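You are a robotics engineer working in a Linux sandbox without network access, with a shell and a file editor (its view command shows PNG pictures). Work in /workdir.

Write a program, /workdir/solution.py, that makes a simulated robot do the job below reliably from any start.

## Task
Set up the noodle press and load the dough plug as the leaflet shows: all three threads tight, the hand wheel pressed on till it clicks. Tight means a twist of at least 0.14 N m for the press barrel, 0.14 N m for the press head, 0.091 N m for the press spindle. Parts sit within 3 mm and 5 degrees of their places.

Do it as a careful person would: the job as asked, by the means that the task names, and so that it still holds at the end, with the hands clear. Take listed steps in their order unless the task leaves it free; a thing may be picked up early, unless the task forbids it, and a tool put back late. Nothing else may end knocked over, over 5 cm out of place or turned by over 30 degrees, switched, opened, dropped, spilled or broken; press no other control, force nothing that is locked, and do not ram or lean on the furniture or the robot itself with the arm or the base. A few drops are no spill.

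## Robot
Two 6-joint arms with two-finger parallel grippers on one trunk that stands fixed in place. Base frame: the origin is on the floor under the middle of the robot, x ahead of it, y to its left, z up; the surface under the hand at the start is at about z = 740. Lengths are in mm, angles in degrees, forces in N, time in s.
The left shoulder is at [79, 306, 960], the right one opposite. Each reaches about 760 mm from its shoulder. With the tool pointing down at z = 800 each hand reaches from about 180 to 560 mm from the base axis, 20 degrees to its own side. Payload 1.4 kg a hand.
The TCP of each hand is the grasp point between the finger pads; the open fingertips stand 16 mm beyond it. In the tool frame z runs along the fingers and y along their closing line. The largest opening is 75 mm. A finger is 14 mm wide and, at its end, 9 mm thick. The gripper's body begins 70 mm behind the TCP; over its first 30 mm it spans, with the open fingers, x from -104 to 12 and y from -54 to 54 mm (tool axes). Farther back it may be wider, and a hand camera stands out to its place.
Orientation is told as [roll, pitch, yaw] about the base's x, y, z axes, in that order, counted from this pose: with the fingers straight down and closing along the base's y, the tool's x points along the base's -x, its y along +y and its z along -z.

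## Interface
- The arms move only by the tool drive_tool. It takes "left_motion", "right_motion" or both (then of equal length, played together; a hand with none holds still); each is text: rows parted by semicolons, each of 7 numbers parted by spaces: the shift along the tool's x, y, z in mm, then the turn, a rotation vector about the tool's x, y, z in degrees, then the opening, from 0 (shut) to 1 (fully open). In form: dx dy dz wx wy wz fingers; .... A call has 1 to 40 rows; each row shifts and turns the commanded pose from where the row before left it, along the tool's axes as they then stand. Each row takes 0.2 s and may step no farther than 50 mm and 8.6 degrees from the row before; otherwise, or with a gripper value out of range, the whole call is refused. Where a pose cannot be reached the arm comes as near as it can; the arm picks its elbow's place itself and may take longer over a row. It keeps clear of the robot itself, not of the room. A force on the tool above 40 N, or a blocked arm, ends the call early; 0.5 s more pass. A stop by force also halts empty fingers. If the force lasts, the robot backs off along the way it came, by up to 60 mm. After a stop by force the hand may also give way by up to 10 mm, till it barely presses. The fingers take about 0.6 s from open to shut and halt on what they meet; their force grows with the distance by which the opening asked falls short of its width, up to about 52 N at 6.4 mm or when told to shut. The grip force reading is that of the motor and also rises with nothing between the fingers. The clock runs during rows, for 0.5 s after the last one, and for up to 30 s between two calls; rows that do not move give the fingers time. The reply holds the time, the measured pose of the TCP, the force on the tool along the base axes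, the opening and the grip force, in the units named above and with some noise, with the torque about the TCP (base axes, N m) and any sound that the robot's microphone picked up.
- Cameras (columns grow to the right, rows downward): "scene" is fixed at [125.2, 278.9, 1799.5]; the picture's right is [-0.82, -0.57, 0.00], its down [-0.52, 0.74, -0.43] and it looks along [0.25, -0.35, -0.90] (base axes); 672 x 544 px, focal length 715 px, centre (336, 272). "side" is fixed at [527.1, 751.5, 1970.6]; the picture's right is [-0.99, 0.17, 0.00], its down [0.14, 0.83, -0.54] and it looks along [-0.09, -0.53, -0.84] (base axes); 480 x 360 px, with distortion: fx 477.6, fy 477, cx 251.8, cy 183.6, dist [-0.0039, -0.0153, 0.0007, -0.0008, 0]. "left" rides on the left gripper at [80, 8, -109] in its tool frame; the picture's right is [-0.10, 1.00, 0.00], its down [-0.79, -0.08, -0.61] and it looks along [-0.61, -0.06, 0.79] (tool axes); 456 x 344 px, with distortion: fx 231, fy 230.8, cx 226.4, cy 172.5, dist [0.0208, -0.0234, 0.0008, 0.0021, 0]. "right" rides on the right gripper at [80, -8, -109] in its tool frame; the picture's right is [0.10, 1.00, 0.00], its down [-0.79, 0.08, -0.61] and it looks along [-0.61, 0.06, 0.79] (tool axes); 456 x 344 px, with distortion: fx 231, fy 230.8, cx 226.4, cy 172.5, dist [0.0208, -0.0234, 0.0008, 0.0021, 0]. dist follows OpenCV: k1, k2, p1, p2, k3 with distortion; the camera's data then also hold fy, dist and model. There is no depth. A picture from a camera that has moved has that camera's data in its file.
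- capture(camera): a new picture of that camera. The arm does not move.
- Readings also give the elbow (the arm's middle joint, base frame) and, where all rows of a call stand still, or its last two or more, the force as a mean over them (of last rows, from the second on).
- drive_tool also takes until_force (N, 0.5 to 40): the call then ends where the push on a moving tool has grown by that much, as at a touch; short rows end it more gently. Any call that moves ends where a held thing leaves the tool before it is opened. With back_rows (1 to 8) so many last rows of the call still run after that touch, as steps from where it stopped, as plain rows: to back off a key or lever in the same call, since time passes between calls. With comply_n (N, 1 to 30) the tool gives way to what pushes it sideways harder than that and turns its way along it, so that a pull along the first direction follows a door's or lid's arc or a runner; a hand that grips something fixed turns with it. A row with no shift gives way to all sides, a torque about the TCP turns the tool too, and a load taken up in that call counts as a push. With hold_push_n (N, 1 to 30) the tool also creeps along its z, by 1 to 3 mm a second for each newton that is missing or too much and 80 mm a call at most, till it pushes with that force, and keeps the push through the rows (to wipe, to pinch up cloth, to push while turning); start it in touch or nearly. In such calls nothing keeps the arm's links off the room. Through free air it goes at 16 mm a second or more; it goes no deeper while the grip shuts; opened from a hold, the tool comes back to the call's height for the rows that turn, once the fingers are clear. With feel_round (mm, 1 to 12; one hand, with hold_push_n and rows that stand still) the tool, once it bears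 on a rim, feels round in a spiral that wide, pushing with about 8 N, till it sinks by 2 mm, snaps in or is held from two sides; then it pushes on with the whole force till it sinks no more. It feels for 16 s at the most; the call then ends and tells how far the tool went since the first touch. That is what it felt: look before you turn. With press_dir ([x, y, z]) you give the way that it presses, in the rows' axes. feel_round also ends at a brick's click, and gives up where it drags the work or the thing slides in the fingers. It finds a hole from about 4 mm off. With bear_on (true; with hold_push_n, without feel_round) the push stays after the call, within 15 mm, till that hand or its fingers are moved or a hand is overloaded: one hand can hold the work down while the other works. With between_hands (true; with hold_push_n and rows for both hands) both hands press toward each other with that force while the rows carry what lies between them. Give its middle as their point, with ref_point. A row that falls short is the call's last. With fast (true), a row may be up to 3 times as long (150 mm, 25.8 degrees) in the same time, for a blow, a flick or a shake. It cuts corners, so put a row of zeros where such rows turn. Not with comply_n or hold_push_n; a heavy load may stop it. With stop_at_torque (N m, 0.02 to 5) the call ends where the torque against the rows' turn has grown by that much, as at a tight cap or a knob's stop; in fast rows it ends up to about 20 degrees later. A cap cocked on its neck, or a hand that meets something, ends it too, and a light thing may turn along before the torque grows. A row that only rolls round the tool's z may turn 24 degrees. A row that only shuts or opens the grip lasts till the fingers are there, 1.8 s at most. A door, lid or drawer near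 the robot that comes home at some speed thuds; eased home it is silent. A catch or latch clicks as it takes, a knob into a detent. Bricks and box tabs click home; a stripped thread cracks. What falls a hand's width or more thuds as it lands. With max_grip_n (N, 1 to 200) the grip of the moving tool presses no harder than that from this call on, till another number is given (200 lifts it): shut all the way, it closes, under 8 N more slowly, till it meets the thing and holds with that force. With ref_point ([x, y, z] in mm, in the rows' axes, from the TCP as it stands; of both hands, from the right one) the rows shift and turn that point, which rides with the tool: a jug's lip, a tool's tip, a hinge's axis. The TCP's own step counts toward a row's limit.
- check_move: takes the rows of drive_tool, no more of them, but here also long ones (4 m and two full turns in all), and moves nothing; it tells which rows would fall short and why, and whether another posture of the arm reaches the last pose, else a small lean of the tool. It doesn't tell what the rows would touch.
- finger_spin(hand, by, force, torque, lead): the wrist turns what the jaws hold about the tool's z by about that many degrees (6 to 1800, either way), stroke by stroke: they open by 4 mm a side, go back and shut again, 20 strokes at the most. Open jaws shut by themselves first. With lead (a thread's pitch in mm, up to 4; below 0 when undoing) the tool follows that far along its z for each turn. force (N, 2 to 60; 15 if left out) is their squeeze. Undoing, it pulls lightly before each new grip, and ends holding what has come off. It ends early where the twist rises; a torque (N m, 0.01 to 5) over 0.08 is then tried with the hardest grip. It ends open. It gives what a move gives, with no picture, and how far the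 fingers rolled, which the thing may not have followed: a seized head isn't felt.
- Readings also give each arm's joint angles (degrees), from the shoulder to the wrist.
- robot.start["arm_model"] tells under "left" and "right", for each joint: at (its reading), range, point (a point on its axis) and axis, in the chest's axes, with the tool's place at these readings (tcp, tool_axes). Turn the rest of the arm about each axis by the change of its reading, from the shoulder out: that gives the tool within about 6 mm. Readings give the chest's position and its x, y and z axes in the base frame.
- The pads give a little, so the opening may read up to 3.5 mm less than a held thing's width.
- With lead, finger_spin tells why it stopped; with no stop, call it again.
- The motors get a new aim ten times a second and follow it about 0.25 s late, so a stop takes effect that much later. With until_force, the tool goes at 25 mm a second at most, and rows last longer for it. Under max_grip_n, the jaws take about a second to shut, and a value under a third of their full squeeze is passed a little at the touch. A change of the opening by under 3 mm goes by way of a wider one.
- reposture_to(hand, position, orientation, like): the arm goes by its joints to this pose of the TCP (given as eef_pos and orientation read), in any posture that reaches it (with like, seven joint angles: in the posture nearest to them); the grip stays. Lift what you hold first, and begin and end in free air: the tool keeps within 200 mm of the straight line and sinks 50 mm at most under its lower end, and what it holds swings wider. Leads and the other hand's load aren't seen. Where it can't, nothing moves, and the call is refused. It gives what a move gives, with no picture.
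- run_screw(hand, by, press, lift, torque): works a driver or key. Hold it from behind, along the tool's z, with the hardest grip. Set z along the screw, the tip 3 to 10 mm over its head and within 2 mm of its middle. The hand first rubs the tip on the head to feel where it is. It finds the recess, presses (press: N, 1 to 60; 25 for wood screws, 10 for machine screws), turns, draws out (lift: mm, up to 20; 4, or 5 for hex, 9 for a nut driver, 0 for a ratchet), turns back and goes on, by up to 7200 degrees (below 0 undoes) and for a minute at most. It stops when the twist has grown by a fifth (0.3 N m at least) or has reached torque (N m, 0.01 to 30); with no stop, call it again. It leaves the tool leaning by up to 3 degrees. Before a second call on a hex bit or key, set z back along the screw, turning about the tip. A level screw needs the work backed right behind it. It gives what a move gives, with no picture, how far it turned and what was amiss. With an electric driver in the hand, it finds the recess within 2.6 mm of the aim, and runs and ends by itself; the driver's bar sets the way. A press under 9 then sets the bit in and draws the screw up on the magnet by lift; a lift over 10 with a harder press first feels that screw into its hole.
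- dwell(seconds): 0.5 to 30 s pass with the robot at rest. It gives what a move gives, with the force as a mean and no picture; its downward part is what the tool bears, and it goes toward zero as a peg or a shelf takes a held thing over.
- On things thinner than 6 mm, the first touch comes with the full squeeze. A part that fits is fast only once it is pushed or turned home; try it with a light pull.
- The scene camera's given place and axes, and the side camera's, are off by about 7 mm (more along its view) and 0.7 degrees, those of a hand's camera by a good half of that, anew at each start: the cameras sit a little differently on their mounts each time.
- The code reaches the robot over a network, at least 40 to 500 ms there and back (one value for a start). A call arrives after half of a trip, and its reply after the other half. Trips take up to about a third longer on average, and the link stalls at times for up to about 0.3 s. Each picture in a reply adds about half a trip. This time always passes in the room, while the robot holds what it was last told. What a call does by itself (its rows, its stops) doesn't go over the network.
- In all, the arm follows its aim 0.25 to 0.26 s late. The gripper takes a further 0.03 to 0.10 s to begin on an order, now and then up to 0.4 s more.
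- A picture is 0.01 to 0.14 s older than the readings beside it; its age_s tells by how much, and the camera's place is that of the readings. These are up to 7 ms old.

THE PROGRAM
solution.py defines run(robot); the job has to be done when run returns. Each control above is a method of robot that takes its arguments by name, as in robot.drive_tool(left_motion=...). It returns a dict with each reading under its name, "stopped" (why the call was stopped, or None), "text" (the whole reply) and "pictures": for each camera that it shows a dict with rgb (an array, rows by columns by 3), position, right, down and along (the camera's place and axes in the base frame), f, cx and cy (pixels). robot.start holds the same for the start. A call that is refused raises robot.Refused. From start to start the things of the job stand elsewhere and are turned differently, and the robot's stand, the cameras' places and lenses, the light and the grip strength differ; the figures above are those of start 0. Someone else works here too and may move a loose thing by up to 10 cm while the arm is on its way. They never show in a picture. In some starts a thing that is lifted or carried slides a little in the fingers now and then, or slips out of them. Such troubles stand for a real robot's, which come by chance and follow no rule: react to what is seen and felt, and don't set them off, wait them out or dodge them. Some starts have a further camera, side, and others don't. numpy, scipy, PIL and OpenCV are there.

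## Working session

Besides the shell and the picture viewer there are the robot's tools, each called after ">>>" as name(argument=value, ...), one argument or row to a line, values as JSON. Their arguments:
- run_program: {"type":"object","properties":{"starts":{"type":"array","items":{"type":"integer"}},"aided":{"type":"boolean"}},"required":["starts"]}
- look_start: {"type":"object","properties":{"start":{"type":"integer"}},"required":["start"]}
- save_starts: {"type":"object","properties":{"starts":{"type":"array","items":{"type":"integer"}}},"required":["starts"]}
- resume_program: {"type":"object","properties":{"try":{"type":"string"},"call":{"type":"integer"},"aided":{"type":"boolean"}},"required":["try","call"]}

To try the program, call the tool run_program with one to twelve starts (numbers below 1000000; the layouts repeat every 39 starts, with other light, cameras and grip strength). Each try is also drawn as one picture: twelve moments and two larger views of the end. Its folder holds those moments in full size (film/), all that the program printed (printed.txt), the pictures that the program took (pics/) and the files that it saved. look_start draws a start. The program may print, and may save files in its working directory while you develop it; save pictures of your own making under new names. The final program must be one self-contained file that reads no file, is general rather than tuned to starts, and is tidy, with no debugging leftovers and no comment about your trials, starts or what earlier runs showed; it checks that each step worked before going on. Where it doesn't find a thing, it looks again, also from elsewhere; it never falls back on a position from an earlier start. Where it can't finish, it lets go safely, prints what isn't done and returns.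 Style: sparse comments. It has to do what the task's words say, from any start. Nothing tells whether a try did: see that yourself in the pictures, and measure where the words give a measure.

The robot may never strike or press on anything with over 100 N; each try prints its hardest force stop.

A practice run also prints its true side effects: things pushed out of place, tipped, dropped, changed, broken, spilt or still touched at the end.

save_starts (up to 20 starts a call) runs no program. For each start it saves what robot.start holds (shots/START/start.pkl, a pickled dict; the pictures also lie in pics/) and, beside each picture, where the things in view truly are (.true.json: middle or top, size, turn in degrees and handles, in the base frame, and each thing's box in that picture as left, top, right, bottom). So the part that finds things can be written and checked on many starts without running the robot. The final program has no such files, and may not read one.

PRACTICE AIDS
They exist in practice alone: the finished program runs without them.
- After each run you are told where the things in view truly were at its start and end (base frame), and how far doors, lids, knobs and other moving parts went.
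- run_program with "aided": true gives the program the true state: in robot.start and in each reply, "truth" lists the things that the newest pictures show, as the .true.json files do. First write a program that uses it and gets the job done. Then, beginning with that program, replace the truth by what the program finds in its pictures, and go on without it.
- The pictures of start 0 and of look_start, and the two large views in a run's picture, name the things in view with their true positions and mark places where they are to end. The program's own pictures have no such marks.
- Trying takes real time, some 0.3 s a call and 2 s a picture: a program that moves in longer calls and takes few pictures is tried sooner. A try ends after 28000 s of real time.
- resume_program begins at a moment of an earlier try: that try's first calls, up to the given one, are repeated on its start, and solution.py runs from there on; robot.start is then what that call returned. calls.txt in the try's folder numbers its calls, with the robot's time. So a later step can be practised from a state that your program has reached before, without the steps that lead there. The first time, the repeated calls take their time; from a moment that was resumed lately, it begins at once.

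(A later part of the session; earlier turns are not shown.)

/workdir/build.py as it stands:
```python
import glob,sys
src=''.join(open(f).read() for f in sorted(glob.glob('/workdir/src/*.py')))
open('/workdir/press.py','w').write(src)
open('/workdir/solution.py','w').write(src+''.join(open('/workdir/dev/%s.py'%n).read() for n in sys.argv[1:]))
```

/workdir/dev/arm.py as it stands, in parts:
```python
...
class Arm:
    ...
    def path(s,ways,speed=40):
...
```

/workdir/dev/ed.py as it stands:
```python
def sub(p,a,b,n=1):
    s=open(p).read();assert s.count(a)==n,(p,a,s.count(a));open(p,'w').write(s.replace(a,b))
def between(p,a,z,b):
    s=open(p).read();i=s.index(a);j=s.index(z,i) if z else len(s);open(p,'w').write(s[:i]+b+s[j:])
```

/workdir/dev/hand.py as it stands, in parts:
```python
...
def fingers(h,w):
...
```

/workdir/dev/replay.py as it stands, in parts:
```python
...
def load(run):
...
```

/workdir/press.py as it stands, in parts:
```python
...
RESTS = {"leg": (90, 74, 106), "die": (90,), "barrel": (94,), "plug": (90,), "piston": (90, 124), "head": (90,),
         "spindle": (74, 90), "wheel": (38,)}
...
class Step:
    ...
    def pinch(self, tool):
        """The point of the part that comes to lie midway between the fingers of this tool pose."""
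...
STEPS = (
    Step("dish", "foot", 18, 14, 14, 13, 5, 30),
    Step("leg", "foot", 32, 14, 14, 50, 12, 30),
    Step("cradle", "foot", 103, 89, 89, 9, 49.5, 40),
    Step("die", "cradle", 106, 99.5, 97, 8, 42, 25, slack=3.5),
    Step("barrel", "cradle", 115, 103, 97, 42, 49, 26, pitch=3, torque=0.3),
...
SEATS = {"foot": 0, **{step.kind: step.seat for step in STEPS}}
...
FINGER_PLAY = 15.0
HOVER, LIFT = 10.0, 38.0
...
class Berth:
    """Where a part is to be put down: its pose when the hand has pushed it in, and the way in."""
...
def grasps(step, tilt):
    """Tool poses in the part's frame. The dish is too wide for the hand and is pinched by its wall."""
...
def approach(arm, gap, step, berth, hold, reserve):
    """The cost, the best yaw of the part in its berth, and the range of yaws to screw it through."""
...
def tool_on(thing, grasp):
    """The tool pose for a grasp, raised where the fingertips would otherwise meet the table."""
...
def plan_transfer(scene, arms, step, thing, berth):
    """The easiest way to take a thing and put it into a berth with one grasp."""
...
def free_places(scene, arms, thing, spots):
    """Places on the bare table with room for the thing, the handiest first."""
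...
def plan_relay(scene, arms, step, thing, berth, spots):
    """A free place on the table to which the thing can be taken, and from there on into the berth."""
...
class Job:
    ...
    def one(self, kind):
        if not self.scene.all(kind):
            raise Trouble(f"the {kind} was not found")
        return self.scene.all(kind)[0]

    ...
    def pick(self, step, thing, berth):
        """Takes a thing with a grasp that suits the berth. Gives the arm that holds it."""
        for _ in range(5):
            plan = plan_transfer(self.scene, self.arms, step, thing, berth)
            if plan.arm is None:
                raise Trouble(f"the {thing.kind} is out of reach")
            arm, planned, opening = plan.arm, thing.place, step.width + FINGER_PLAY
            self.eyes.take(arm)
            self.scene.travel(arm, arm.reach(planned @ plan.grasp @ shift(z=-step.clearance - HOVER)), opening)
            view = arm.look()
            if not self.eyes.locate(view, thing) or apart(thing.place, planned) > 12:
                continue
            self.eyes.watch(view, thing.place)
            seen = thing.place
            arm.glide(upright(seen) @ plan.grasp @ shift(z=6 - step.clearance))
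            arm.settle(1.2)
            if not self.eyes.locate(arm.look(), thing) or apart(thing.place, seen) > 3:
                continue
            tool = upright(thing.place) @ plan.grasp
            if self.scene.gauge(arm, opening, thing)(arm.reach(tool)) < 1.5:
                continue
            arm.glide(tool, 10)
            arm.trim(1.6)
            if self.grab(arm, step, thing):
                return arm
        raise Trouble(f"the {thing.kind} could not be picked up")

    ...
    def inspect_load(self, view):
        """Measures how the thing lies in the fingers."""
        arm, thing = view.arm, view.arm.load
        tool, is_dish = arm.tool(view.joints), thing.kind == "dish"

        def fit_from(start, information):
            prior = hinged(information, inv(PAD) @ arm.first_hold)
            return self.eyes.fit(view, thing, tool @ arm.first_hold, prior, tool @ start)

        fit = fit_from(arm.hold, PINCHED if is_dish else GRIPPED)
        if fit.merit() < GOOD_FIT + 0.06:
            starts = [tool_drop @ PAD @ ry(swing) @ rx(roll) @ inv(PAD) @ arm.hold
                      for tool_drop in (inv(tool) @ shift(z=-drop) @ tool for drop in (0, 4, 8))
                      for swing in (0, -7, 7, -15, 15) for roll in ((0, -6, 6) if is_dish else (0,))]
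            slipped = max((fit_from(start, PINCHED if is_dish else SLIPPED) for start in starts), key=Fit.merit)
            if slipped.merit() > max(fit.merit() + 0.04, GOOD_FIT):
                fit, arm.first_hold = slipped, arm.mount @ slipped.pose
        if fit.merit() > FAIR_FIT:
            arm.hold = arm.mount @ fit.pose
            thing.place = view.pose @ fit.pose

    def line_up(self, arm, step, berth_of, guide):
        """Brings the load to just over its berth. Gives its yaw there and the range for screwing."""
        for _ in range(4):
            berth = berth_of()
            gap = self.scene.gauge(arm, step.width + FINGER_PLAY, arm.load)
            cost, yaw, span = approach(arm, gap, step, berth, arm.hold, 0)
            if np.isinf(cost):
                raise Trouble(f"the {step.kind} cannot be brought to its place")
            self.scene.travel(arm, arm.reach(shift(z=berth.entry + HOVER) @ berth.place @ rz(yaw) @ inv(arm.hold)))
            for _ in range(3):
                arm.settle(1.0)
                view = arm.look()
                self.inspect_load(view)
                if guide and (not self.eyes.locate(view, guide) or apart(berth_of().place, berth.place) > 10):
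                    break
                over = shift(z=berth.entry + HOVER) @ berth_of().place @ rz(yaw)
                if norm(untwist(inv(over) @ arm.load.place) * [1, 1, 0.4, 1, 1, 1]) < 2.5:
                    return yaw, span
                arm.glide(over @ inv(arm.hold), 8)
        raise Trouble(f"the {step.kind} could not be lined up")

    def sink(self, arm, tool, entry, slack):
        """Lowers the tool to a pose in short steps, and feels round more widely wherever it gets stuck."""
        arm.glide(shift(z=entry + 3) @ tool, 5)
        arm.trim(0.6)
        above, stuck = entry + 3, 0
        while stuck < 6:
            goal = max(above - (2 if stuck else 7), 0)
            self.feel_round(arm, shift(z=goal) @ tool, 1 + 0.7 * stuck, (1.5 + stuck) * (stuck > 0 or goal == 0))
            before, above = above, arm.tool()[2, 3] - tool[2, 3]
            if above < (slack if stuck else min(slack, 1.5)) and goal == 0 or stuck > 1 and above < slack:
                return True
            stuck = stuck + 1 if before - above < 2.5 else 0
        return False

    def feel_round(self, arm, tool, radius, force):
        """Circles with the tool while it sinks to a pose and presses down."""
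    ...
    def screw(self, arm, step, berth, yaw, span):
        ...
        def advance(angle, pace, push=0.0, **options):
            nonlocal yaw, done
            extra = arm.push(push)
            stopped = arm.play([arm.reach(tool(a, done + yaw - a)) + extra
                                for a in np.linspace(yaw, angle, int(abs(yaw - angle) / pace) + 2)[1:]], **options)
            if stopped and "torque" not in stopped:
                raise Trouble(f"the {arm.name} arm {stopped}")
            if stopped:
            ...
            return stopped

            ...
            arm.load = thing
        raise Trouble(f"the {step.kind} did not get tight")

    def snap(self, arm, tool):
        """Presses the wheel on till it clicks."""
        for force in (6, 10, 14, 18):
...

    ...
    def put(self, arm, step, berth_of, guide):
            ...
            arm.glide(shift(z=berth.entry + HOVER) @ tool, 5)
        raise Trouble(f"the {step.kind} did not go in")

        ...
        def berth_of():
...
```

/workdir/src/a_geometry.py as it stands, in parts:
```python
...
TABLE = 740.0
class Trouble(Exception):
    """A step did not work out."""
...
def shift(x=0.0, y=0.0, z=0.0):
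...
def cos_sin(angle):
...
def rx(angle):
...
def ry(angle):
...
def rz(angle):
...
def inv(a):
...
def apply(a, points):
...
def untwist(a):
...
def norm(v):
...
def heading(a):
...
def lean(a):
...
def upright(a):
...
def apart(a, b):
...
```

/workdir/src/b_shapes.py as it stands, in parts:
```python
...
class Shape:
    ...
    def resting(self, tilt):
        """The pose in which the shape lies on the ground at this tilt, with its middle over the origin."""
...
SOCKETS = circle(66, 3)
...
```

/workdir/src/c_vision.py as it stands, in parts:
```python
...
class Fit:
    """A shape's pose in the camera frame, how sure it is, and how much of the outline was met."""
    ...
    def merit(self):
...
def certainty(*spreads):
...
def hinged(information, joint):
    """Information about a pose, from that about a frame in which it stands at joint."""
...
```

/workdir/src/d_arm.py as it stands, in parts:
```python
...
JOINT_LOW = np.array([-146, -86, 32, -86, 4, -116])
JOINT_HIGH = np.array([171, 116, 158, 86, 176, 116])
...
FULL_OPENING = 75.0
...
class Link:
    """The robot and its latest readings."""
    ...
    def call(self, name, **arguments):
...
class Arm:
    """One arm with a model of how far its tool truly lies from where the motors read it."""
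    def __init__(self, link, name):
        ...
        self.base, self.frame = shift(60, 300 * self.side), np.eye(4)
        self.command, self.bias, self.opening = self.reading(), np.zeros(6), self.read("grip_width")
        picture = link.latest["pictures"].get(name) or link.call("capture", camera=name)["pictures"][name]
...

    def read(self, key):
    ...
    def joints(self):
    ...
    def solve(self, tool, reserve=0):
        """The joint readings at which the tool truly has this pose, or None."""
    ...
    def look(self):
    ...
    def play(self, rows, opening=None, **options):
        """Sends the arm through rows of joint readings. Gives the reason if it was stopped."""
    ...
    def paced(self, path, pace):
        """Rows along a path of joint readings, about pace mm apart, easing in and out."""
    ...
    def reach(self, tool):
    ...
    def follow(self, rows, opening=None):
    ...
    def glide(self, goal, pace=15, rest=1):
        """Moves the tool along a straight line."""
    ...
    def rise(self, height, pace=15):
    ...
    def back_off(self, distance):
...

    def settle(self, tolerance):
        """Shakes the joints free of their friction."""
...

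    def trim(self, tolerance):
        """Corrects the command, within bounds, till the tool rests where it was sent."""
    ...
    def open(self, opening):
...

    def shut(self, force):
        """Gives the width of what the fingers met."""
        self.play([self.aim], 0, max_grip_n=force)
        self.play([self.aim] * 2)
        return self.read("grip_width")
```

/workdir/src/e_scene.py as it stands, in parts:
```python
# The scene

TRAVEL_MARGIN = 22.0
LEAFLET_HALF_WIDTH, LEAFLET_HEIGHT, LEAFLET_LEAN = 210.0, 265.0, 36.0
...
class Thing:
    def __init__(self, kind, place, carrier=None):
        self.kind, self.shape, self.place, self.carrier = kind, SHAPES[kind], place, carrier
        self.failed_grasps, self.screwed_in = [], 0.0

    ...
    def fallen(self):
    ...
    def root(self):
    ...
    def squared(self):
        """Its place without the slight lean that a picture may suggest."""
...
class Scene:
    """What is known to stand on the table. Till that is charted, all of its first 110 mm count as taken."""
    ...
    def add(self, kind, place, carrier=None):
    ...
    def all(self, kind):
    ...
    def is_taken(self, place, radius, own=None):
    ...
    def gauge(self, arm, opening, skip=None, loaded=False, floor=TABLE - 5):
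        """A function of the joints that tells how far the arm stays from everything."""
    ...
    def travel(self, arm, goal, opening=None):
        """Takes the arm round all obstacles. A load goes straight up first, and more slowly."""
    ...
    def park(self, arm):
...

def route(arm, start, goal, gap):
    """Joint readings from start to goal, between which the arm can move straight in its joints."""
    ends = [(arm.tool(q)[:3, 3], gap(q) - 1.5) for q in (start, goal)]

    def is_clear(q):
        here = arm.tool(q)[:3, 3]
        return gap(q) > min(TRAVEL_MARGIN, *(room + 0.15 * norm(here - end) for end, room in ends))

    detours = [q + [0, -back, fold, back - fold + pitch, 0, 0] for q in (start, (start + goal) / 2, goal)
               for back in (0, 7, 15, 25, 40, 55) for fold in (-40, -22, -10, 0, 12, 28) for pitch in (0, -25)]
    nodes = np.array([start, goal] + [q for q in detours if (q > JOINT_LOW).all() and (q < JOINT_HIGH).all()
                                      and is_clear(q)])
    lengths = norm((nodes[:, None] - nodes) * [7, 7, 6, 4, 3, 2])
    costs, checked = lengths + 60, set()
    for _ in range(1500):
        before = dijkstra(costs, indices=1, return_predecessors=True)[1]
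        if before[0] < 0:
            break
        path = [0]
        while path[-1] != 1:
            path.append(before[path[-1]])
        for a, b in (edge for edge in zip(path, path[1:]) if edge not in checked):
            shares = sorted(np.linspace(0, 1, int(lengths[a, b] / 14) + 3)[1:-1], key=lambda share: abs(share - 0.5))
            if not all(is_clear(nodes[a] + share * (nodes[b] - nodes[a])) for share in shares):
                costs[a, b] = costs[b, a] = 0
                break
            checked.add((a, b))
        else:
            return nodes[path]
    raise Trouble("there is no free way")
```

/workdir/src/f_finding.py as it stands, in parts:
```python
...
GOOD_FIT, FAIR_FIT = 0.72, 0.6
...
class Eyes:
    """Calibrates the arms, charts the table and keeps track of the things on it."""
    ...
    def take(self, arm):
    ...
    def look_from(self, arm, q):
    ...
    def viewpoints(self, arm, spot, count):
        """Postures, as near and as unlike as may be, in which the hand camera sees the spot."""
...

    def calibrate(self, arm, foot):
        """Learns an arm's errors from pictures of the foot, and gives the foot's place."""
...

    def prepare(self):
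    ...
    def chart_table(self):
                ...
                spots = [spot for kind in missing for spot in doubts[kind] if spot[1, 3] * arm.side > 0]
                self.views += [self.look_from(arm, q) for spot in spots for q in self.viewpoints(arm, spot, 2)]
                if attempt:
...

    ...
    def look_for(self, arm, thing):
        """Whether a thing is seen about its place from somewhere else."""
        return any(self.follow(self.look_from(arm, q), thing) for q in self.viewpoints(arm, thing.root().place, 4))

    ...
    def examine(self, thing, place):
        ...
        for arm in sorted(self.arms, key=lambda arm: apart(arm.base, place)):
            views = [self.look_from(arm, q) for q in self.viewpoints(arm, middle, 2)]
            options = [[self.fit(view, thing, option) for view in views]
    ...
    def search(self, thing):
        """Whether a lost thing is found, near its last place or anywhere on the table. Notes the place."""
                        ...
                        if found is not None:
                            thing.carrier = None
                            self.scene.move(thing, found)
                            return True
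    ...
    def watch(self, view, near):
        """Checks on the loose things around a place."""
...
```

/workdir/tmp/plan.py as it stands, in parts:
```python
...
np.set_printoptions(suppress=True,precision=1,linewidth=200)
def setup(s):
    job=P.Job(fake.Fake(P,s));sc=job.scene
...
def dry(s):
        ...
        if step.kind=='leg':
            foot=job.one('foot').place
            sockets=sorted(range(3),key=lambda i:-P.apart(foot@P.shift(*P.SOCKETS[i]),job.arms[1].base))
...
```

```bash
cd /workdir; cat > src/h_job.py <<'E'
# Handling

PAD = shift(z=9)
GRIPPED = certainty(1.2, 0.4, 1.2, 0.5, 1.5, 0.7)
SLIPPED = certainty(4, 0.5, 5, 0.7, 9, 1)
PINCHED = certainty(4, 1.5, 4, 8, 8, 8)
SEATED = certainty(2.5, 2.5, 2.5, 3, 3, 4)


def grips(arm, step):
    """Whether the fingers are shut on something of the part's width. The pads give a little."""
    return arm.opening == 0 and -min(4.7, 0.8 * step.width) < arm.read("grip_width") - step.width < 2.5


class Thread:
    """Turns a gripped part in its thread, stroke by stroke."""

    def __init__(self, arm, step, berth, yaw, span):
        self.arm, self.step, self.berth, self.yaw, self.span = arm, step, berth, yaw, span
        self.thing, self.length = arm.load, 360 * (step.depth - step.seat) / step.pitch

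    def tool(self, yaw, screwed_in):
        sunk = self.step.pitch * np.clip(screwed_in, 0, self.length) / 360
        return shift(z=-sunk) @ self.berth.place @ rz(yaw) @ inv(self.arm.hold)

    def turn(self, goal, pace, force=0.0, **options):
        """Turns to a yaw. Gives True if the twist ended the turn."""
        arm, push = self.arm, self.arm.push(force)
        stopped = arm.play([arm.reach(self.tool(yaw, self.thing.screwed_in + self.yaw - yaw)) + push
                            for yaw in np.linspace(self.yaw, goal, int(abs(self.yaw - goal) / pace) + 2)[1:]], **options)
        if stopped:
            middle = (self.yaw + goal) / 2
            goal = middle + heading(inv(self.berth.place @ rz(middle)) @ arm.tool() @ arm.hold)
        self.thing.screwed_in, self.yaw = self.thing.screwed_in + self.yaw - goal, goal
        if stopped and "torque" not in stopped:
            raise Trouble(f"the {arm.name} arm {stopped}")
        return bool(stopped)

    def grip_anew(self, goal):
        arm = self.arm
        arm.open(self.step.width + 10)
        arm.follow(arm.paced([arm.reach(self.tool(yaw, self.thing.screwed_in))
                              for yaw in np.linspace(self.yaw, goal, 25)], 40))
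        arm.trim(1.2)
        arm.shut(self.step.force)
        if not grips(arm, self.step):
            raise Trouble(f"the {self.step.kind} was missed while it was turned")
        arm.load, self.yaw = self.thing, goal

    def wring(self, idle):
        """Turns on in small steps. Gives True once the twist has risen enough."""
        for _ in range(8):
            self.turn(self.yaw - 2, 2)
            if self.arm.read("torque")[2] > idle + self.step.torque:
                self.turn(self.yaw + 5, 2)
                return True
            if self.yaw < self.span[1] - 4:
                break
        return False

    def tighten(self):
        """Gives True if the part got tight at the end of its thread."""
        (first, last), idle = self.span, []
        while self.thing.screwed_in < self.length + 540:
            if not self.turn(last, 7, 2.5 if self.thing.screwed_in < 200 else 0, stop_at_torque=0.2):
                idle.append(self.arm.read("torque")[2])
            elif self.wring(np.median(idle or [0.08])):
                return self.thing.screwed_in > self.length - 150
            if self.yaw < last + 15:
                self.grip_anew(first)
        return False

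    def undo(self):
        first, last = self.span
        self.thing.screwed_in = min(self.thing.screwed_in, self.length)
        while self.thing.screwed_in > -90:
            if self.yaw > first - 15:
                self.grip_anew(last)
            self.turn(first, 7)
        self.thing.screwed_in = 0.0


class Job:
    def __init__(self, robot):
        self.link, self.scene = Link(robot), Scene()
        self.arms = [Arm(self.link, "right"), Arm(self.link, "left")]
        self.eyes = Eyes(self.scene, self.arms)
        self.to_do = [(step, socket) for step in STEPS for socket in range(3 if step.kind == "leg" else 1)]

    def guide(self, step):
        return self.scene.all(step.guide)[0]

    def seat(self, step, socket):
        offset = SOCKETS[socket] if step.kind == "leg" else (0, 0)
        return upright(self.guide(step).place) @ shift(*offset, step.seat - SEATS[step.guide])

    def berth(self, step, socket):
        return Berth(shift(z=step.depth - step.seat) @ self.seat(step, socket), step.entry - step.depth,
                     120 if step.kind == "cradle" else 0, step.pitch > 0)

    def find(self, arm, thing):
        """Looks for a thing that is not seen where it was."""
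        if not self.eyes.look_for(arm, thing) and not self.eyes.search(thing):
            raise Trouble(f"the {thing.kind} was not found")

    def take_hold(self, step, thing, berth):
        """Grips a thing with a grasp that suits the berth. Gives the arm that holds it."""
        for _ in range(6):
            plan = plan_transfer(self.scene, self.arms, step, thing, berth)
            if plan.arm is None:
                raise Trouble(f"the {thing.kind} is out of reach")
            arm = plan.arm
            if not self.close_in(arm, step, thing, plan.grasp):
                continue
            tool = tool_on(thing, plan.grasp)
            arm.glide(tool, 10)
            if norm((arm.tool() - tool)[:3, 3]) < 7:
                arm.trim(1.6)
                arm.shut(step.force)
            if grips(arm, step):
                hold = inv(arm.tool()) @ thing.squared()
                arm.hold = arm.first_hold = shift(y=-apply(hold, step.pinch(inv(hold)))[1]) @ hold
                arm.load = thing
                return arm
            thing.failed_grasps.append(tool)
            arm.open(step.width + FINGER_PLAY)
            arm.back_off(step.clearance)
        raise Trouble(f"the {thing.kind} could not be gripped")

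    def close_in(self, arm, step, thing, grasp):
        """Brings the open hand up to a thing. Gives False if the grasp has to be planned anew."""
        opening, away = step.width + FINGER_PLAY, step.clearance * (1.4 if thing.fallen else 1)
        self.eyes.take(arm)
        for distance, tolerance in ((away + HOVER, 12), (away - 6, 3)):
            before, tool = thing.place, tool_on(thing, grasp) @ shift(z=-distance)
            if distance > away:
                self.scene.travel(arm, arm.reach(tool), opening)
            else:
                arm.glide(tool)
                arm.settle(1.2)
            view = arm.look()
            if not self.eyes.follow(view, thing):
                thing.failed_grasps.append(tool_on(thing, grasp))
                self.find(arm, thing)
                return False
            if apart(thing.place, before) > tolerance or abs(lean(thing.place) - lean(before)) > 10:
                return False
            if distance > away:
                self.eyes.watch(view, thing.place)
        return self.scene.gauge(arm, opening, thing)(arm.reach(tool_on(thing, grasp))) > 1.5

    def pick(self, step, thing, berth):
        arm = self.take_hold(step, thing, berth)
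        thing.carrier, thing.failed_grasps = None, []
        arm.rise(LIFT, 8)
        self.inspect_load(arm.look(), step)
        return arm

    def inspect_load(self, view, step):
        """Measures how the thing lies in the fingers."""
        arm, thing = view.arm, view.arm.load
        if not grips(arm, step):
            raise Trouble(f"the {thing.kind} slipped out")
        tool, is_dish = arm.tool(view.joints), thing.kind == "dish"

        def fit_from(start, information):
            prior = hinged(information, inv(PAD) @ arm.first_hold)
            return self.eyes.fit(view, thing, tool @ arm.first_hold, prior, tool @ start)

        fit = fit_from(arm.hold, PINCHED if is_dish else GRIPPED)
        if fit.merit() < GOOD_FIT + 0.06:
            starts = [inv(tool) @ shift(z=-drop) @ tool @ PAD @ ry(swing) @ rx(roll) @ inv(PAD) @ arm.hold
                      for drop in (0, 4, 8) for swing in (0, -7, 7, -15, 15)
                      for roll in ((0, -6, 6) if is_dish else (0,))]
            slipped = max((fit_from(start, PINCHED if is_dish else SLIPPED) for start in starts), key=Fit.merit)
            if slipped.merit() > max(fit.merit() + 0.04, GOOD_FIT):
                fit, arm.first_hold = slipped, arm.mount @ slipped.pose
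        if fit.merit() > FAIR_FIT:
            arm.hold = arm.mount @ fit.pose
            thing.place = view.pose @ fit.pose

    def way_in(self, arm, step, berth):
        return approach(arm, self.scene.gauge(arm, step.width + FINGER_PLAY, arm.load), step, berth, arm.hold, 0)

    def line_up(self, arm, step, berth_of, guide):
        """Brings the load to just over its berth. Gives its yaw there and the range for screwing."""
        looked_around = False
        for _ in range(4):
            berth = berth_of()
            cost, yaw, span = self.way_in(arm, step, berth)
            if np.isinf(cost):
                raise Trouble(f"the {step.kind} cannot be brought to its place")
            self.scene.travel(arm, arm.reach(shift(z=berth.entry + HOVER) @ berth.place @ rz(yaw) @ inv(arm.hold)))
            for _ in range(3):
                arm.settle(1.0)
                view = arm.look()
                self.inspect_load(view, step)
                if guide and not self.eyes.follow(view, guide) and not looked_around:
                    if not self.eyes.look_for(arm, guide):
                        raise Trouble(f"the {guide.kind} is not where it was")
                    looked_around = True
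                    break
                if apart(berth_of().place, berth.place) > 10:
                    break
                over = shift(z=berth.entry + HOVER) @ berth_of().place @ rz(yaw)
                if norm(untwist(inv(over) @ arm.load.place) * [1, 1, 0.4, 1, 1, 1]) < 2.5:
                    return yaw, span
                arm.glide(over @ inv(arm.hold), 8)
        raise Trouble(f"the {step.kind} could not be lined up")

    def sink(self, arm, tool, entry, slack):
        """Lowers the tool to a pose in short steps, and feels round more widely wherever it gets stuck."""
        arm.glide(shift(z=entry + 3) @ tool, 5)
        arm.trim(0.6)
        above, stuck = entry + 3, 0
        while stuck < 6:
            goal = max(above - (2 if stuck else 7), 0)
            arm.feel_round(shift(z=goal) @ tool, 1 + 0.7 * stuck, (1.5 + stuck) * (stuck > 0 or goal == 0))
            before, above = above, arm.tool()[2, 3] - tool[2, 3]
            if above < (slack if stuck else min(slack, 1.5)) and goal == 0 or stuck > 1 and above < slack:
                return True
            stuck = stuck + 1 if before - above < 2.5 else 0
        return False

    def snap(self, arm, tool, entry):
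        """Presses the wheel on till it clicks."""
        self.link.heard = ""
        self.sink(arm, shift(z=4) @ tool, entry - 4, 2.5)
        for force in (6, 10, 14, 18):
            if "snap" not in self.link.heard:
                arm.feel_round(shift(z=max(arm.tool()[2, 3] - tool[2, 3] - 2, 0)) @ tool, 1.0, force)
        return "snap" in self.link.heard

    def screw(self, arm, step, berth, yaw, span):
        """Gives True if the part got tight, else takes it out of the thread again."""
        thread = Thread(arm, step, berth, yaw, span)
        arm.feel_round(thread.tool(yaw, arm.load.screwed_in), 2, 3)
        if thread.tighten():
            return True
        thread.undo()
        return False

    def let_go(self, arm, step, berth):
        arm.load.place = berth.place @ rz(heading(inv(berth.place) @ arm.tool() @ arm.hold))
        arm.bias = arm.bias / 2
        arm.follow([arm.joints()] * 2)
        arm.open(step.width + FINGER_PLAY)
        arm.back_off(step.clearance)

    def put(self, arm, step, berth_of, guide=None):
        for _ in range(3):
            yaw, span = self.line_up(arm, step, berth_of, guide)
            berth = berth_of()
            tool = berth.place @ rz(yaw) @ inv(arm.hold)
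            if step.kind == "wheel" and guide:
                inside = self.snap(arm, tool, berth.entry)
            else:
                inside = self.sink(arm, tool, berth.entry, step.slack)
            if inside and (not span or self.screw(arm, step, berth, yaw, span)):
                self.let_go(arm, step, berth)
                return
            arm.rise((shift(z=berth.entry + HOVER) @ tool - arm.tool(arm.aim))[2, 3], 5)
        raise Trouble(f"the {step.kind} did not go in")

    def screw_on(self, step, thing, berth):
        """Goes on with a part that was left in its thread."""
        thing.place, thing.carrier = shift(z=-step.pitch * thing.screwed_in / 360) @ berth.place, self.guide(step)
        arm = self.take_hold(step, thing, berth)
        _, yaw, span = self.way_in(arm, step, berth)
        if not span:
            raise Trouble(f"there is no room to turn the {step.kind}")
        yaw += heading(inv(berth.place @ rz(yaw)) @ arm.tool() @ arm.hold)
        if not self.screw(arm, step, berth, yaw, span):
            arm.rise(LIFT, 5)
            raise Trouble(f"the {step.kind} did not get tight")
        self.let_go(arm, step, berth)
        return arm

    def transfer(self, step, thing, socket):
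        """Takes a part to its berth, by way of the table if one grasp will not do. Gives the arm that did it."""
        berth = self.berth(step, socket)
        if thing.screwed_in > 0:
            return self.screw_on(step, thing, berth)
        limit = 30 if step.kind == "leg" else 0 if thing.fallen else 12
        if plan_transfer(self.scene, self.arms, step, thing, berth).cost > limit:
            halt = plan_relay(self.scene, self.arms, step, thing, berth, self.eyes.bare_spots)
            if halt:
                self.put(self.pick(step, thing, halt), step, lambda: halt)
        arm = self.pick(step, thing, berth)
        self.put(arm, step, lambda: self.berth(step, socket), self.guide(step))
        return arm

    def check(self, arm, step, thing, socket):
        """Looks whether a part sits right, and from elsewhere if that is in doubt."""
        guide, yaw, amiss = self.guide(step), heading(inv(self.seat(step, socket)) @ thing.place), []
        thing.place, thing.carrier = self.seat(step, socket) @ rz(yaw), guide
        for view in itertools.chain([arm.look()], self.eyes.views_of(arm, thing.place, 3)):
            if amiss:
                self.eyes.follow(view, guide)
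            thing.place = self.seat(step, socket) @ rz(yaw)
            fit = self.eyes.fit(view, thing, thing.place, SEATED)
            error = inv(thing.place) @ view.pose @ fit.pose
            if fit.merit() > FAIR_FIT and norm(error[:2, 3]) < 4.5 and abs(error[2, 3]) < 3.5 and lean(error) < 5:
                return
            amiss.append((fit.merit(), view.pose @ fit.pose))
        seen = [place for merit, place in amiss if merit > GOOD_FIT]
        if len(seen) > 1 and not step.pitch and step.kind not in ("plug", "wheel"):
            thing.place = seen[-1]
            raise Trouble(f"the {step.kind} does not sit right")
        if not seen and self.eyes.search(thing) and not thing.carrier:
            raise Trouble(f"the {step.kind} has come off")

    def set_down(self, arm, step):
        for place in free_places(self.scene, [arm], arm.load, self.eyes.bare_spots):
            halt = Berth(place, 0)
            if self.way_in(arm, step, halt)[0] < 10:
                self.put(arm, step, lambda: halt)
                return
        raise Trouble(f"there is no place to put the {step.kind} down")

    def recover(self, step, thing):
        """Frees the hands after a mishap and looks for what has fallen."""
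        for arm in self.arms:
            if arm.load and grips(arm, step) and thing.screwed_in <= 0:
                arm.rise(12, 5)
                self.set_down(arm, step)
            elif arm.opening < FULL_OPENING:
                dropped = arm.load and thing.screwed_in <= 0
                arm.open(step.width + FINGER_PLAY)
                if dropped:
                    self.link.call("dwell", seconds=2)
                    thing.place = thing.origin
                    if not self.eyes.search(thing):
                        raise Trouble(f"the {step.kind} has fallen and was not found")
                elif self.scene.gauge(arm, arm.opening)(arm.aim) < 12:
                    arm.back_off(step.clearance)

    def fit_part(self, step, thing, socket):
        for _ in range(6):
            try:
                self.check(self.transfer(step, thing, socket), step, thing, socket)
                return
            except Trouble as trouble:
                print(f"Trying again, as {trouble}.")
                self.recover(step, thing)
        raise Trouble(f"the {step.kind} could not be fitted")

    def loose(self, kind):
        """The next loose part of a kind."""
        things = [thing for thing in self.scene.all(kind) if thing.root().kind != "foot"]
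        if not things:
            things = [self.scene.add(kind, shift(400, 0, TABLE))]
            if not self.eyes.search(things[0]):
                raise Trouble(f"the {kind} was not found")
        return min(things, key=lambda thing: thing.place[1, 3])

    def assemble(self):
        self.eyes.prepare()
        foot = self.scene.all("foot")[0].place
        sockets = sorted(range(3), key=lambda i: -apart(foot @ shift(*SOCKETS[i]), self.arms[1].base))
        while self.to_do:
            step, index = self.to_do[0]
            self.fit_part(step, self.loose(step.kind), sockets[index])
            self.to_do.pop(0)

    def withdraw(self):
        """Lowers whatever is still held till it stands on something, lets go and takes the hands away."""
        for arm in self.arms:
            try:
                if arm.load:
                    arm.lower(arm.load.place[2, 3] - TABLE + 10)
                    arm.open(arm.read("grip_width") + FINGER_PLAY)
                    arm.back_off(50)
                self.scene.park(arm)
            except Trouble as trouble:
                print(f"The {arm.name} hand is not parked, as {trouble}.")


def run(robot):
    job = Job(robot)
    try:
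        job.assemble()
    except Trouble as trouble:
        print(f"Stopped, as {trouble}. Not fitted: {', '.join(step.kind for step, _ in job.to_do)}.")
    job.withdraw()
E
cat > tmp/e.py <<'E'
import sys;sys.path.insert(0,'dev')
from ed import *
p='src/d_arm.py'
sub(p,'''    def settle(self, tolerance):''','''    def feel_round(self, tool, radius, force):
        """Circles with the tool while it sinks to a pose and presses down."""
        drop, push, rows = (tool - self.tool(self.aim))[2, 3], self.push(force), []
        for i, share in enumerate(np.linspace(0, 1, int(9 + 3 * radius))[1:]):
            x, y = np.interp(share, [0, 0.25, 0.7, 0.9], [0.3, radius, radius, 0]) * np.array(cos_sin(65 * i))
            rows.append(self.reach(shift(x, y, -drop * max(1 - 1.3 * share, 0)) @ tool) + push)
        self.follow(rows)
        self.aim = self.aim - push

    def lower(self, depth):
        """Goes straight down till something is touched."""
        rows = [self.solve(shift(z=-drop) @ self.tool(self.aim)) for drop in np.arange(0, depth, 4)]
        self.play(list(itertools.takewhile(lambda q: q is not None, rows)), until_force=8)

    def settle(self, tolerance):''')
between(p,'    def shut(self','\n\n# The scene' if False else None,'''    def shut(self, force):
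        self.play([self.aim], 0, max_grip_n=force)
        self.play([self.aim] * 2)


''')
p='src/e_scene.py'
sub(p,'self.failed_grasps, self.screwed_in = [], 0.0','self.origin, self.failed_grasps, self.screwed_in = place, [], 0.0')
p='src/f_finding.py'
sub(p,'''    def calibrate(self, arm, foot):''','''    def views_of(self, arm, spot, count):
        """Pictures of a spot from several sides, each taken only when it is asked for."""
        for q in self.viewpoints(arm, spot, count):
            yield self.look_from(arm, q)

    def calibrate(self, arm, foot):''')
sub(p,'any(self.follow(self.look_from(arm, q), thing) for q in self.viewpoints(arm, thing.root().place, 4))','any(self.follow(view, thing) for view in self.views_of(arm, thing.place, 4))')
sub(p,'views = [self.look_from(arm, q) for q in self.viewpoints(arm, middle, 2)]','views = list(self.views_of(arm, middle, 2))')
sub(p,'[self.look_from(arm, q) for spot in spots for q in self.viewpoints(arm, spot, 2)]','[view for spot in spots for view in self.views_of(arm, spot, 2)]')
sub(p,'''                            thing.carrier = None
                            self.scene.move''','''                            if apart(found, thing.place) > 5:
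                                thing.carrier = None
                            self.scene.move''')
sub('src/h_job.py','thing.carrier, thing.failed_grasps = None, []','thing.origin, thing.carrier, thing.failed_grasps = thing.place, None, []')
E
python tmp/e.py; tail -8 src/d_arm.py; python build.py; python -c "import press"
cat > tmp/l33.py <<'E'
import sys;sys.path[:0]=['/workdir','/workdir/dev','/workdir/tmp']
import plan,press as P,numpy as np
job,k=plan.setup(33)
for t in job.scene.things: print(t.kind,t.place[:3,3])
print(job.scene.leaflet[:3,3],P.heading(job.scene.leaflet),job.scene.high_walls,job.scene.low_walls)
E
python tmp/l33.py
```

```text
        self.load = None
        self.play([self.aim], opening)

    def shut(self, force):
        self.play([self.aim], 0, max_grip_n=force)
        self.play([self.aim] * 2)


foot [380. -11. 740.]
dish [358. 155. 740.]
leg [477. 361. 746.]
leg [473. 312. 746.]
leg [469. 262. 746.]
cradle [305.1 371.3 740. ]
die [213. 142. 740.]
plug [ 389. -307.  740.]
piston [212. -32. 740.]
barrel [ 264. -192.  740.]
head [ 219. -108.  740.]
spindle [404. 359. 740.]
wheel [ 518. -231.  740.]
rack [471. 287. 740.]
saucer [ 264. -330.  740.]
[541.5  50.  740. ] 0.0 [700. 545.] [ -inf -545.]
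```

```bash
cd /workdir; cat > tmp/l33.py <<'E'
import sys;sys.path[:0]=['/workdir','/workdir/dev','/workdir/tmp']
import plan,press as P,numpy as np
job,k=plan.setup(33);sc=job.scene
for a in job.arms: sc.park(a)
legs=sc.all('leg')
for step,i in job.to_do:
    if step.kind=='head': break
    t=legs[i] if step.kind=='leg' else sc.all(step.kind)[0];t.place=job.seat(step,i);t.carrier=job.guide(step)
t=sc.all('head')[0]
for a in job.arms:
  gap=sc.gauge(a,73,t)
  for tilt in P.TILTS:
    for yaw in range(0,360,15):
        tool=P.tool_on(t,P.rz(yaw)@P.grasps(step,tilt)[0])
        qs=[a.solve(x,3) for x in(P.shift(z=38)@tool,tool@P.shift(z=-step.clearance-10),tool)]
        if all(q is not None for q in qs) and min(gap(q) for q in qs)>-6: print(a.name,tilt,yaw,qs[2].round(),np.round([gap(q) for q in qs],1))
E
python tmp/l33.py
```

```text
right 0 30 [ 40.  17. 144.  19.  90. 102.] [-2.2  2.1 -4.3]
right -10 15 [ 34.  16. 151.  11.  81. 112.] [-1.4  2.6 -5.4]
right -10 30 [ 33.  19. 145.  15.  80.  95.] [3.2 8.8 1.8]
right -10 45 [ 33.  22. 140.  20.  80.  80.] [12.8 19.7  4.2]
right -10 60 [ 35.  25. 134.  25.  81.  66.] [25.1 32.   4.2]
right -10 75 [ 37.  28. 129.  29.  82.  53.] [3.9 8.3 4.2]
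right -10 150 [ 52.  34. 118.  38.  91.  -6.] [5.5 9.4 4.2]
right -10 165 [ 55.  33. 119.  37.  93. -17.] [-0.7  3.4 -3.9]
right -20 15 [ 27.  18. 154.   3.  71. 105.] [-0.9  4.8 -2.5]
right -20 30 [ 26.  23. 145.  13.  70.  88.] [ 8.2 17.   7.9]
right -20 45 [ 27.  27. 137.  22.  71.  73.] [16.8 29.2 10. ]
right -20 60 [ 29.  31. 130.  30.  73.  60.] [24.4 31.4 10. ]
right -20 75 [ 32.  35. 123.  36.  75.  48.] [10.8  5.   7.2]
right -20 150 [ 53.  43. 107.  51.  92.  -5.] [11.3  6.6  8.4]
right -20 165 [ 57.  42. 109.  49.  95. -15.] [ 1.2  7.9 -0.1]
right 48 210 [ 27.  22. 145.  14.  42. -92.] [ 1.5 17.6 -3.2]
right -30 15 [ 20.  24. 155.  -3.  60.  99.] [1.6 7.5 0.3]
right -30 30 [ 20.  28. 144.  12.  60.  81.] [11.8 24.2 10. ]
right -30 45 [ 22.  33. 134.  25.  62.  66.] [16.5 34.5 10. ]
right -30 60 [ 25.  38. 124.  36.  65.  53.] [23.9 29.9 10. ]
right -30 75 [ 29.  42. 115.  45.  69.  42.] [11.3 14.5  4.1]
right -30 165 [ 58.  51.  98.  61.  97. -13.] [ 4.4 12.2  3. ]
right -38 15 [ 16.  30. 154.  -6.  52.  93.] [2.4 9.8 2.4]
right -38 30 [ 16.  34. 142.  14.  53.  75.] [11.7 27.   9.9]
right -38 45 [ 19.  39. 130.  29.  56.  60.] [16.3 38.6  9.9]
right -38 60 [ 23.  44. 119.  42.  60.  48.] [23.8 27.9  9.9]
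right -38 75 [ 27.  49. 109.  52.  65.  37.] [11.4 13.1 -4.9]
right -38 165 [ 59.  59.  88.  70.  99. -11.] [ 6.3 15.8 -4.9]
right -45 15 [ 12.  37. 152.  -7.  45.  89.] [ 4.1 12.5 -4.1]
right -45 30 [ 13.  40. 139.  16.  47.  70.] [11.7 20.8 -4.1]
right -45 45 [ 17.  45. 126.  34.  51.  55.] [16.4 24.1 -4.1]
right -45 60 [ 21.  50. 114.  48.  56.  43.] [23.8 27.9 -4.1]
right -45 75 [ 26.  55. 103.  59.  61.  33.] [ 5.1  8.  -4.1]
left 0 30 [68. 59. 66. 55. 90.  6.] [-2.2  2.1 -4.3]
left -10 60 [64. 69. 50. 70. 85. 31.] [25.1 32.   4.2]
left -10 75 [62. 64. 59. 64. 83. 44.] [3.9 8.3 4.2]
left -10 105 [59. 55. 77. 51. 80. 72.] [17.1 18.4 -0.3]
left -10 120 [59. 50. 86. 44. 80. 87.] [15.5 17.3 -0.8]
left -20 105 [56. 60. 71. 56. 71. 68.] [-2.3  4.1 -5.8]
left 48 330 [ 57.  40. 113.   2.  48. -56.] [ 2.5  2.2 -2.1]
left 48 345 [ 59.  37. 123. -16.  56. -37.] [ 1.1 10.3 -4.7]
left 54 0 [ 61.  37. 134. -40.  65. -20.] [-5.9 -4.4 -5.9]
left 54 345 [ 57.  38. 127. -26.  52. -35.] [ 2.2 12.7 -1.7]
```

```bash
cd /workdir; cat > tmp/e.py <<'E'
import sys;sys.path.insert(0,'dev')
from ed import *
p='src/e_scene.py'
between(p,'def route(',None,'''def route(arm, start, goal, gap):
    """Joint readings from start to goal, between which the arm can move straight in its joints."""
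    ends = [(arm.tool(q)[:3, 3], gap(q) - 1.5) for q in (start, goal)]

    def is_clear(q):
        here = arm.tool(q)[:3, 3]
        return gap(q) > min(TRAVEL_MARGIN, *(room + 0.15 * norm(here - end) for end, room in ends))

    detours = [q + [0, -back, fold, back - fold + pitch, 0, 0] for q in (start, (start + goal) / 2, goal)
               for back in (0, 7, 15, 25, 40, 55) for fold in (-40, -22, -10, 0, 12, 28) for pitch in (0, -25)]
    detours += [arm.solve(shift(z=up) @ arm.tool(q) @ shift(z=-back)) for q in (start, goal)
                for up, back in itertools.product((0, 30, 70, 120, 180), (0, 40))]
    random = np.random.default_rng(0)
    for spread in (12, 25, 40, 0):
        path = shortest_path(np.array([start, goal] + [q for q in detours if q is not None and (q > JOINT_LOW).all()
                                                       and (q < JOINT_HIGH).all() and is_clear(q)]), is_clear)
        if path is not None:
            return path
        detours += [q + random.normal(0, spread, 6) for q in (start, goal) for _ in range(50)]
    raise Trouble("there is no free way")


def shortest_path(nodes, is_clear):
    """From the first node to the second. An edge is checked only once a path would use it."""
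    lengths = norm((nodes[:, None] - nodes) * [7, 7, 6, 4, 3, 2])
    costs, checked = lengths + 60, set()
    for _ in range(1500):
        before = dijkstra(costs, indices=1, return_predecessors=True)[1]
        if before[0] < 0:
            break
        path = [0]
        while path[-1] != 1:
            path.append(before[path[-1]])
        for a, b in (edge for edge in zip(path, path[1:]) if edge not in checked):
            shares = sorted(np.linspace(0, 1, int(lengths[a, b] / 14) + 3)[1:-1], key=lambda share: abs(share - 0.5))
            if not all(is_clear(nodes[a] + share * (nodes[b] - nodes[a])) for share in shares):
                costs[a, b] = costs[b, a] = 0
                break
            checked.add((a, b))
        else:
            return nodes[path]
    return None


''')
sub('tmp/plan.py','job.one(','one(job,',4)
sub('tmp/plan.py','def setup(s):','def one(job,k): return job.scene.all(k)[0]\ndef setup(s):')
E
sed -i 's/sub(.tmp\/plan.py.,.job.one(.,.one(job,.,4)/s=open("tmp\/plan.py").read().replace("job.one(","one(job,");open("tmp\/plan.py","w").write(s)/' tmp/e.py; python tmp/e.py; python build.py; time python tmp/plan.py 33
```

```text
33 [380. -11.] t209 head (inf)R FAIL:there is no free wayFAIL:there is no free wayT66|spin FAIL:there is no free wayT24|whee FAIL:there is no free wayT7
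real	1m54.061s
user	1m54.049s
sys	0m0.160s
```

```bash
cd /workdir; cat > tmp/l33.py <<'E'
import sys;sys.path[:0]=['/workdir','/workdir/dev','/workdir/tmp']
import plan,press as P,numpy as np
r0=P.route
def r(arm,s,g,gap):
    try: return r0(arm,s,g,gap)
    except P.Trouble:
        print(arm.name,s.round(),g.round(),gap(s),gap(g),arm.tool(s)[:3,3],arm.tool(g)[:3,3],arm.load and arm.load.kind)
        print([round(gap(s+x*(g-s))) for x in np.linspace(0,1,20)]);raise SystemExit
P.route=r
plan.dry(33)
E
python tmp/l33.py
```

```text
right [ 53.  37. 106.  57.  92.  -5.] [17. 48. 93. 59. 91. -3.] 11.304754360513869 -5.00002848270492 [ 220.6 -105.4  800.4] [ 342.9 -218.9  772.4] head
[11, 0, -13, -27, -40, -42, -44, -45, -33, -19, -16, -11, 0, 5, 3, 1, 0, -2, -3, -5]
```

```bash
cd /workdir; cat > tmp/e.py <<'E'
import sys;sys.path.insert(0,'dev')
from ed import *
p='src/e_scene.py'
between(p,'def route(','def shortest_path','''def route(arm, start, goal, gap):
    """Joint readings from start to goal, between which the arm can move straight in its joints."""
    ends = [(arm.tool(q)[:3, 3], gap(q) - 1.5) for q in (start, goal)]
    detours = [q + [0, -back, fold, back - fold + pitch, 0, 0] for q in (start, (start + goal) / 2, goal)
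               for back in (0, 7, 15, 25, 40, 55) for fold in (-40, -22, -10, 0, 12, 28) for pitch in (0, -25)]
    detours += [arm.solve(shift(z=up) @ arm.tool(q) @ shift(z=-back)) for q in (start, goal)
                for up, back in itertools.product((0, 30, 70, 120, 180), (0, 40))]
    random = np.random.default_rng(0)
    for margin in TRAVEL_MARGINS:
        def is_clear(q):
            here = arm.tool(q)[:3, 3]
            return gap(q) > min(margin, *(room + margin * norm(here - end) / 150 for end, room in ends))

        path = shortest_path(np.array([start, goal] + [q for q in detours if q is not None and (q > JOINT_LOW).all()
                                                       and (q < JOINT_HIGH).all() and is_clear(q)]), is_clear)
        if path is not None:
            return path
        detours += [q + random.normal(0, 20, 6) for q in (start, goal) for _ in range(40)]
    raise Trouble("there is no free way")


''')
sub(p,'TRAVEL_MARGIN = 22.0','TRAVEL_MARGINS = (22, 15, 9, 5)')
E
python tmp/e.py; python build.py; time python tmp/plan.py 33
cat > tmp/lie.py <<'E'
import sys,time;sys.path[:0]=['/workdir','/workdir/dev','/workdir/tmp']
import plan,press as P,numpy as np
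rng=np.random.default_rng(int(sys.argv[1]))
for n in range(int(sys.argv[2])):
    s=int(rng.integers(39));kind=str(rng.choice(['leg','barrel','barrel','spindle','plug','piston','head','wheel','die']))
    job,k=plan.setup(s);sc=job.scene;legs=sc.all('leg')
    for step,i in job.to_do:
        t=legs[i] if step.kind=='leg' else sc.all(step.kind)[0]
        if step.kind==kind: break
        t.place=job.seat(step,i);t.carrier=job.guide(step)
    tilt=rng.choice(P.RESTS[kind][:1] if kind=='leg' else P.RESTS[kind])
    while 1:
        at=P.shift(*(t.place[:2,3]+rng.normal(0,45,2)),740)
        if not sc.is_taken(at,t.shape.radius+5,t) and 200<at[0,3]<sc.leaflet[0,3]+100 and (at[0,3]<sc.leaflet[0,3]-30 or abs(at[1,3]-sc.leaflet[1,3])>240): break
    yaw=rng.uniform(0,360);t.place=at@P.rz(yaw)@t.shape.resting(tilt);t.carrier=None
    t0=time.time();b=job.berth(step,i);p=P.plan_transfer(sc,job.arms,step,t,b);txt='direct %.1f'%p.cost
    if kind!='leg':
        c=[P.plan_transfer(sc,job.arms,step,t,P.Berth(x,0)) for x in P.free_places(sc,job.arms,t,job.eyes.bare_spots)[:60:12]]
        p=min(c,key=lambda p:p.cost);txt+=' halt %.1f'%p.cost
    if p.arm: txt+=' %s rel%.0f world%.0f'%(p.arm.name,P.lean(p.grasp@P.ry(180)),P.lean(P.tool_on(t,p.grasp)@P.ry(180)))
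    print(s,kind,tilt,at[:2,3].round(),'yaw%.0f'%yaw,txt,'T%.0f'%(time.time()-t0),flush=True)
E
python tmp/lie.py 1 30 > tmp/p0.txt & python tmp/lie.py 2 30 > tmp/p1.txt; wait; sort -k2,2 tmp/p0.txt tmp/p1.txt
```

```text
33 [380. -11.] t297 head (inf)R r20/3.0 r20/4.1[150] T59
10 barrel 94 [ 429. -418.] yaw164 direct inf halt inf T1
12 barrel 94 [472. -28.] yaw330 direct inf halt inf T1
14 barrel 94 [ 201. -213.] yaw113 direct inf halt inf T2
16 barrel 94 [ 544. -364.] yaw42 direct inf halt inf T1
17 barrel 94 [ 391. -244.] yaw248 direct 11.2 halt 8.7 right rel38 world56 T5
21 barrel 94 [529. -80.] yaw4 direct inf halt inf T1
21 barrel 94 [557. -88.] yaw74 direct inf halt inf T1
28 barrel 94 [ 538. -129.] yaw156 direct inf halt inf T2
31 barrel 94 [ 490. -534.] yaw163 direct inf halt 8.7 right rel45 world49 T1
32 barrel 94 [ 350. -350.] yaw33 direct inf halt 11.0 right rel66 world28 T2
38 barrel 94 [ 469. -424.] yaw94 direct 11.6 halt 9.6 right rel54 world40 T3
4 barrel 94 [ 207. -241.] yaw222 direct inf halt inf T1
7 barrel 94 [286. -75.] yaw36 direct inf halt 13.8 left rel52 world42 T2
9 barrel 94 [ 498. -371.] yaw132 direct inf halt 8.0 right rel38 world56 T2
9 barrel 94 [ 548. -402.] yaw147 direct inf halt 6.6 right rel38 world56 T2
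11 die 90 [ 295. -285.] yaw352 direct 15.5 halt inf T2
19 die 90 [ 266. -310.] yaw334 direct 10.5 halt 8.0 right rel54 world36 T3
21 die 90 [ 339. -327.] yaw46 direct 14.2 halt inf T2
30 die 90 [ 400. -297.] yaw176 direct 11.8 halt inf T1
33 die 90 [292. 137.] yaw26 direct 9.0 halt 9.5 left rel54 world36 T2
35 die 90 [ 422. -317.] yaw39 direct inf halt inf T1
4 die 90 [ 328. -119.] yaw231 direct inf halt inf T1
0 head 90 [ 473. -366.] yaw261 direct 17.0 halt inf T2
22 head 90 [ 417. -370.] yaw279 direct inf halt inf T1
25 head 90 [ 551. -488.] yaw114 direct inf halt 7.1 right rel38 world52 T2
25 head 90 [ 600. -492.] yaw348 direct inf halt inf T1
26 head 90 [ 453. -370.] yaw155 direct inf halt 4.8 right rel38 world52 T2
32 head 90 [ 415. -135.] yaw301 direct inf halt inf T2
35 head 90 [ 412. -186.] yaw302 direct 9.3 halt 7.7 right rel48 world42 T2
18 leg 90 [588. 282.] yaw321 direct inf T0
23 leg 90 [359. 223.] yaw318 direct inf T0
26 leg 90 [388. 273.] yaw23 direct inf T0
32 leg 90 [512. 120.] yaw228 direct inf T0
35 leg 90 [529. 342.] yaw77 direct inf T0
13 piston 124 [520. -11.] yaw99 direct inf halt inf T1
14 piston 124 [ 211. -323.] yaw231 direct inf halt inf T1
15 piston 124 [ 585. -474.] yaw198 direct inf halt inf T1
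17 piston 90 [ 400. -370.] yaw122 direct 9.7 halt 7.4 right rel38 world52 T3
26 piston 124 [ 209. -305.] yaw115 direct inf halt inf T1
26 piston 90 [ 217. -342.] yaw277 direct 14.6 halt inf T2
27 piston 124 [423. -56.] yaw9 direct inf halt inf T1
30 piston 124 [460. -50.] yaw161 direct inf halt inf T1
33 piston 124 [216. -30.] yaw53 direct inf halt inf T1
11 plug 90 [ 489. -286.] yaw349 direct inf halt inf T1
16 plug 90 [ 450. -693.] yaw280 direct inf halt inf T1
18 plug 90 [ 715. -332.] yaw342 direct inf halt inf T1
25 plug 90 [ 430. -611.] yaw194 direct 13.3 halt 11.1 right rel38 world54 T2
27 plug 90 [ 353. -398.] yaw87 direct 12.5 halt 11.8 right rel45 world45 T2
30 plug 90 [ 300. -492.] yaw76 direct 10.9 halt 10.3 right rel38 world52 T2
31 plug 90 [ 503. -676.] yaw319 direct inf halt inf T1
20 spindle 74 [617. 337.] yaw276 direct 16.9 halt 14.3 left rel45 world32 T3
23 spindle 74 [538. 262.] yaw212 direct inf halt inf T1
29 spindle 90 [637. 343.] yaw203 direct inf halt 9.4 left rel45 world45 T1
30 spindle 74 [482.  33.] yaw217 direct 12.6 halt 10.7 left rel60 world14 T4
14 wheel 38 [ 381. -191.] yaw123 direct 10.0 halt 8.7 right rel20 world23 T5
21 wheel 38 [ 439. -220.] yaw308 direct 7.4 halt 7.5 right rel20 world23 T4
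21 wheel 38 [ 502. -246.] yaw69 direct 7.4 halt 7.5 right rel20 world23 T3
26 wheel 38 [ 379. -441.] yaw99 direct 7.9 halt 8.0 right rel20 world23 T6
26 wheel 38 [ 386. -425.] yaw125 direct 8.3 halt 8.1 right rel20 world23 T4
30 wheel 38 [ 308. -253.] yaw223 direct 9.1 halt 7.5 right rel20 world23 T2
real	1m30.589s
user	1m30.502s
sys	0m0.168s
```

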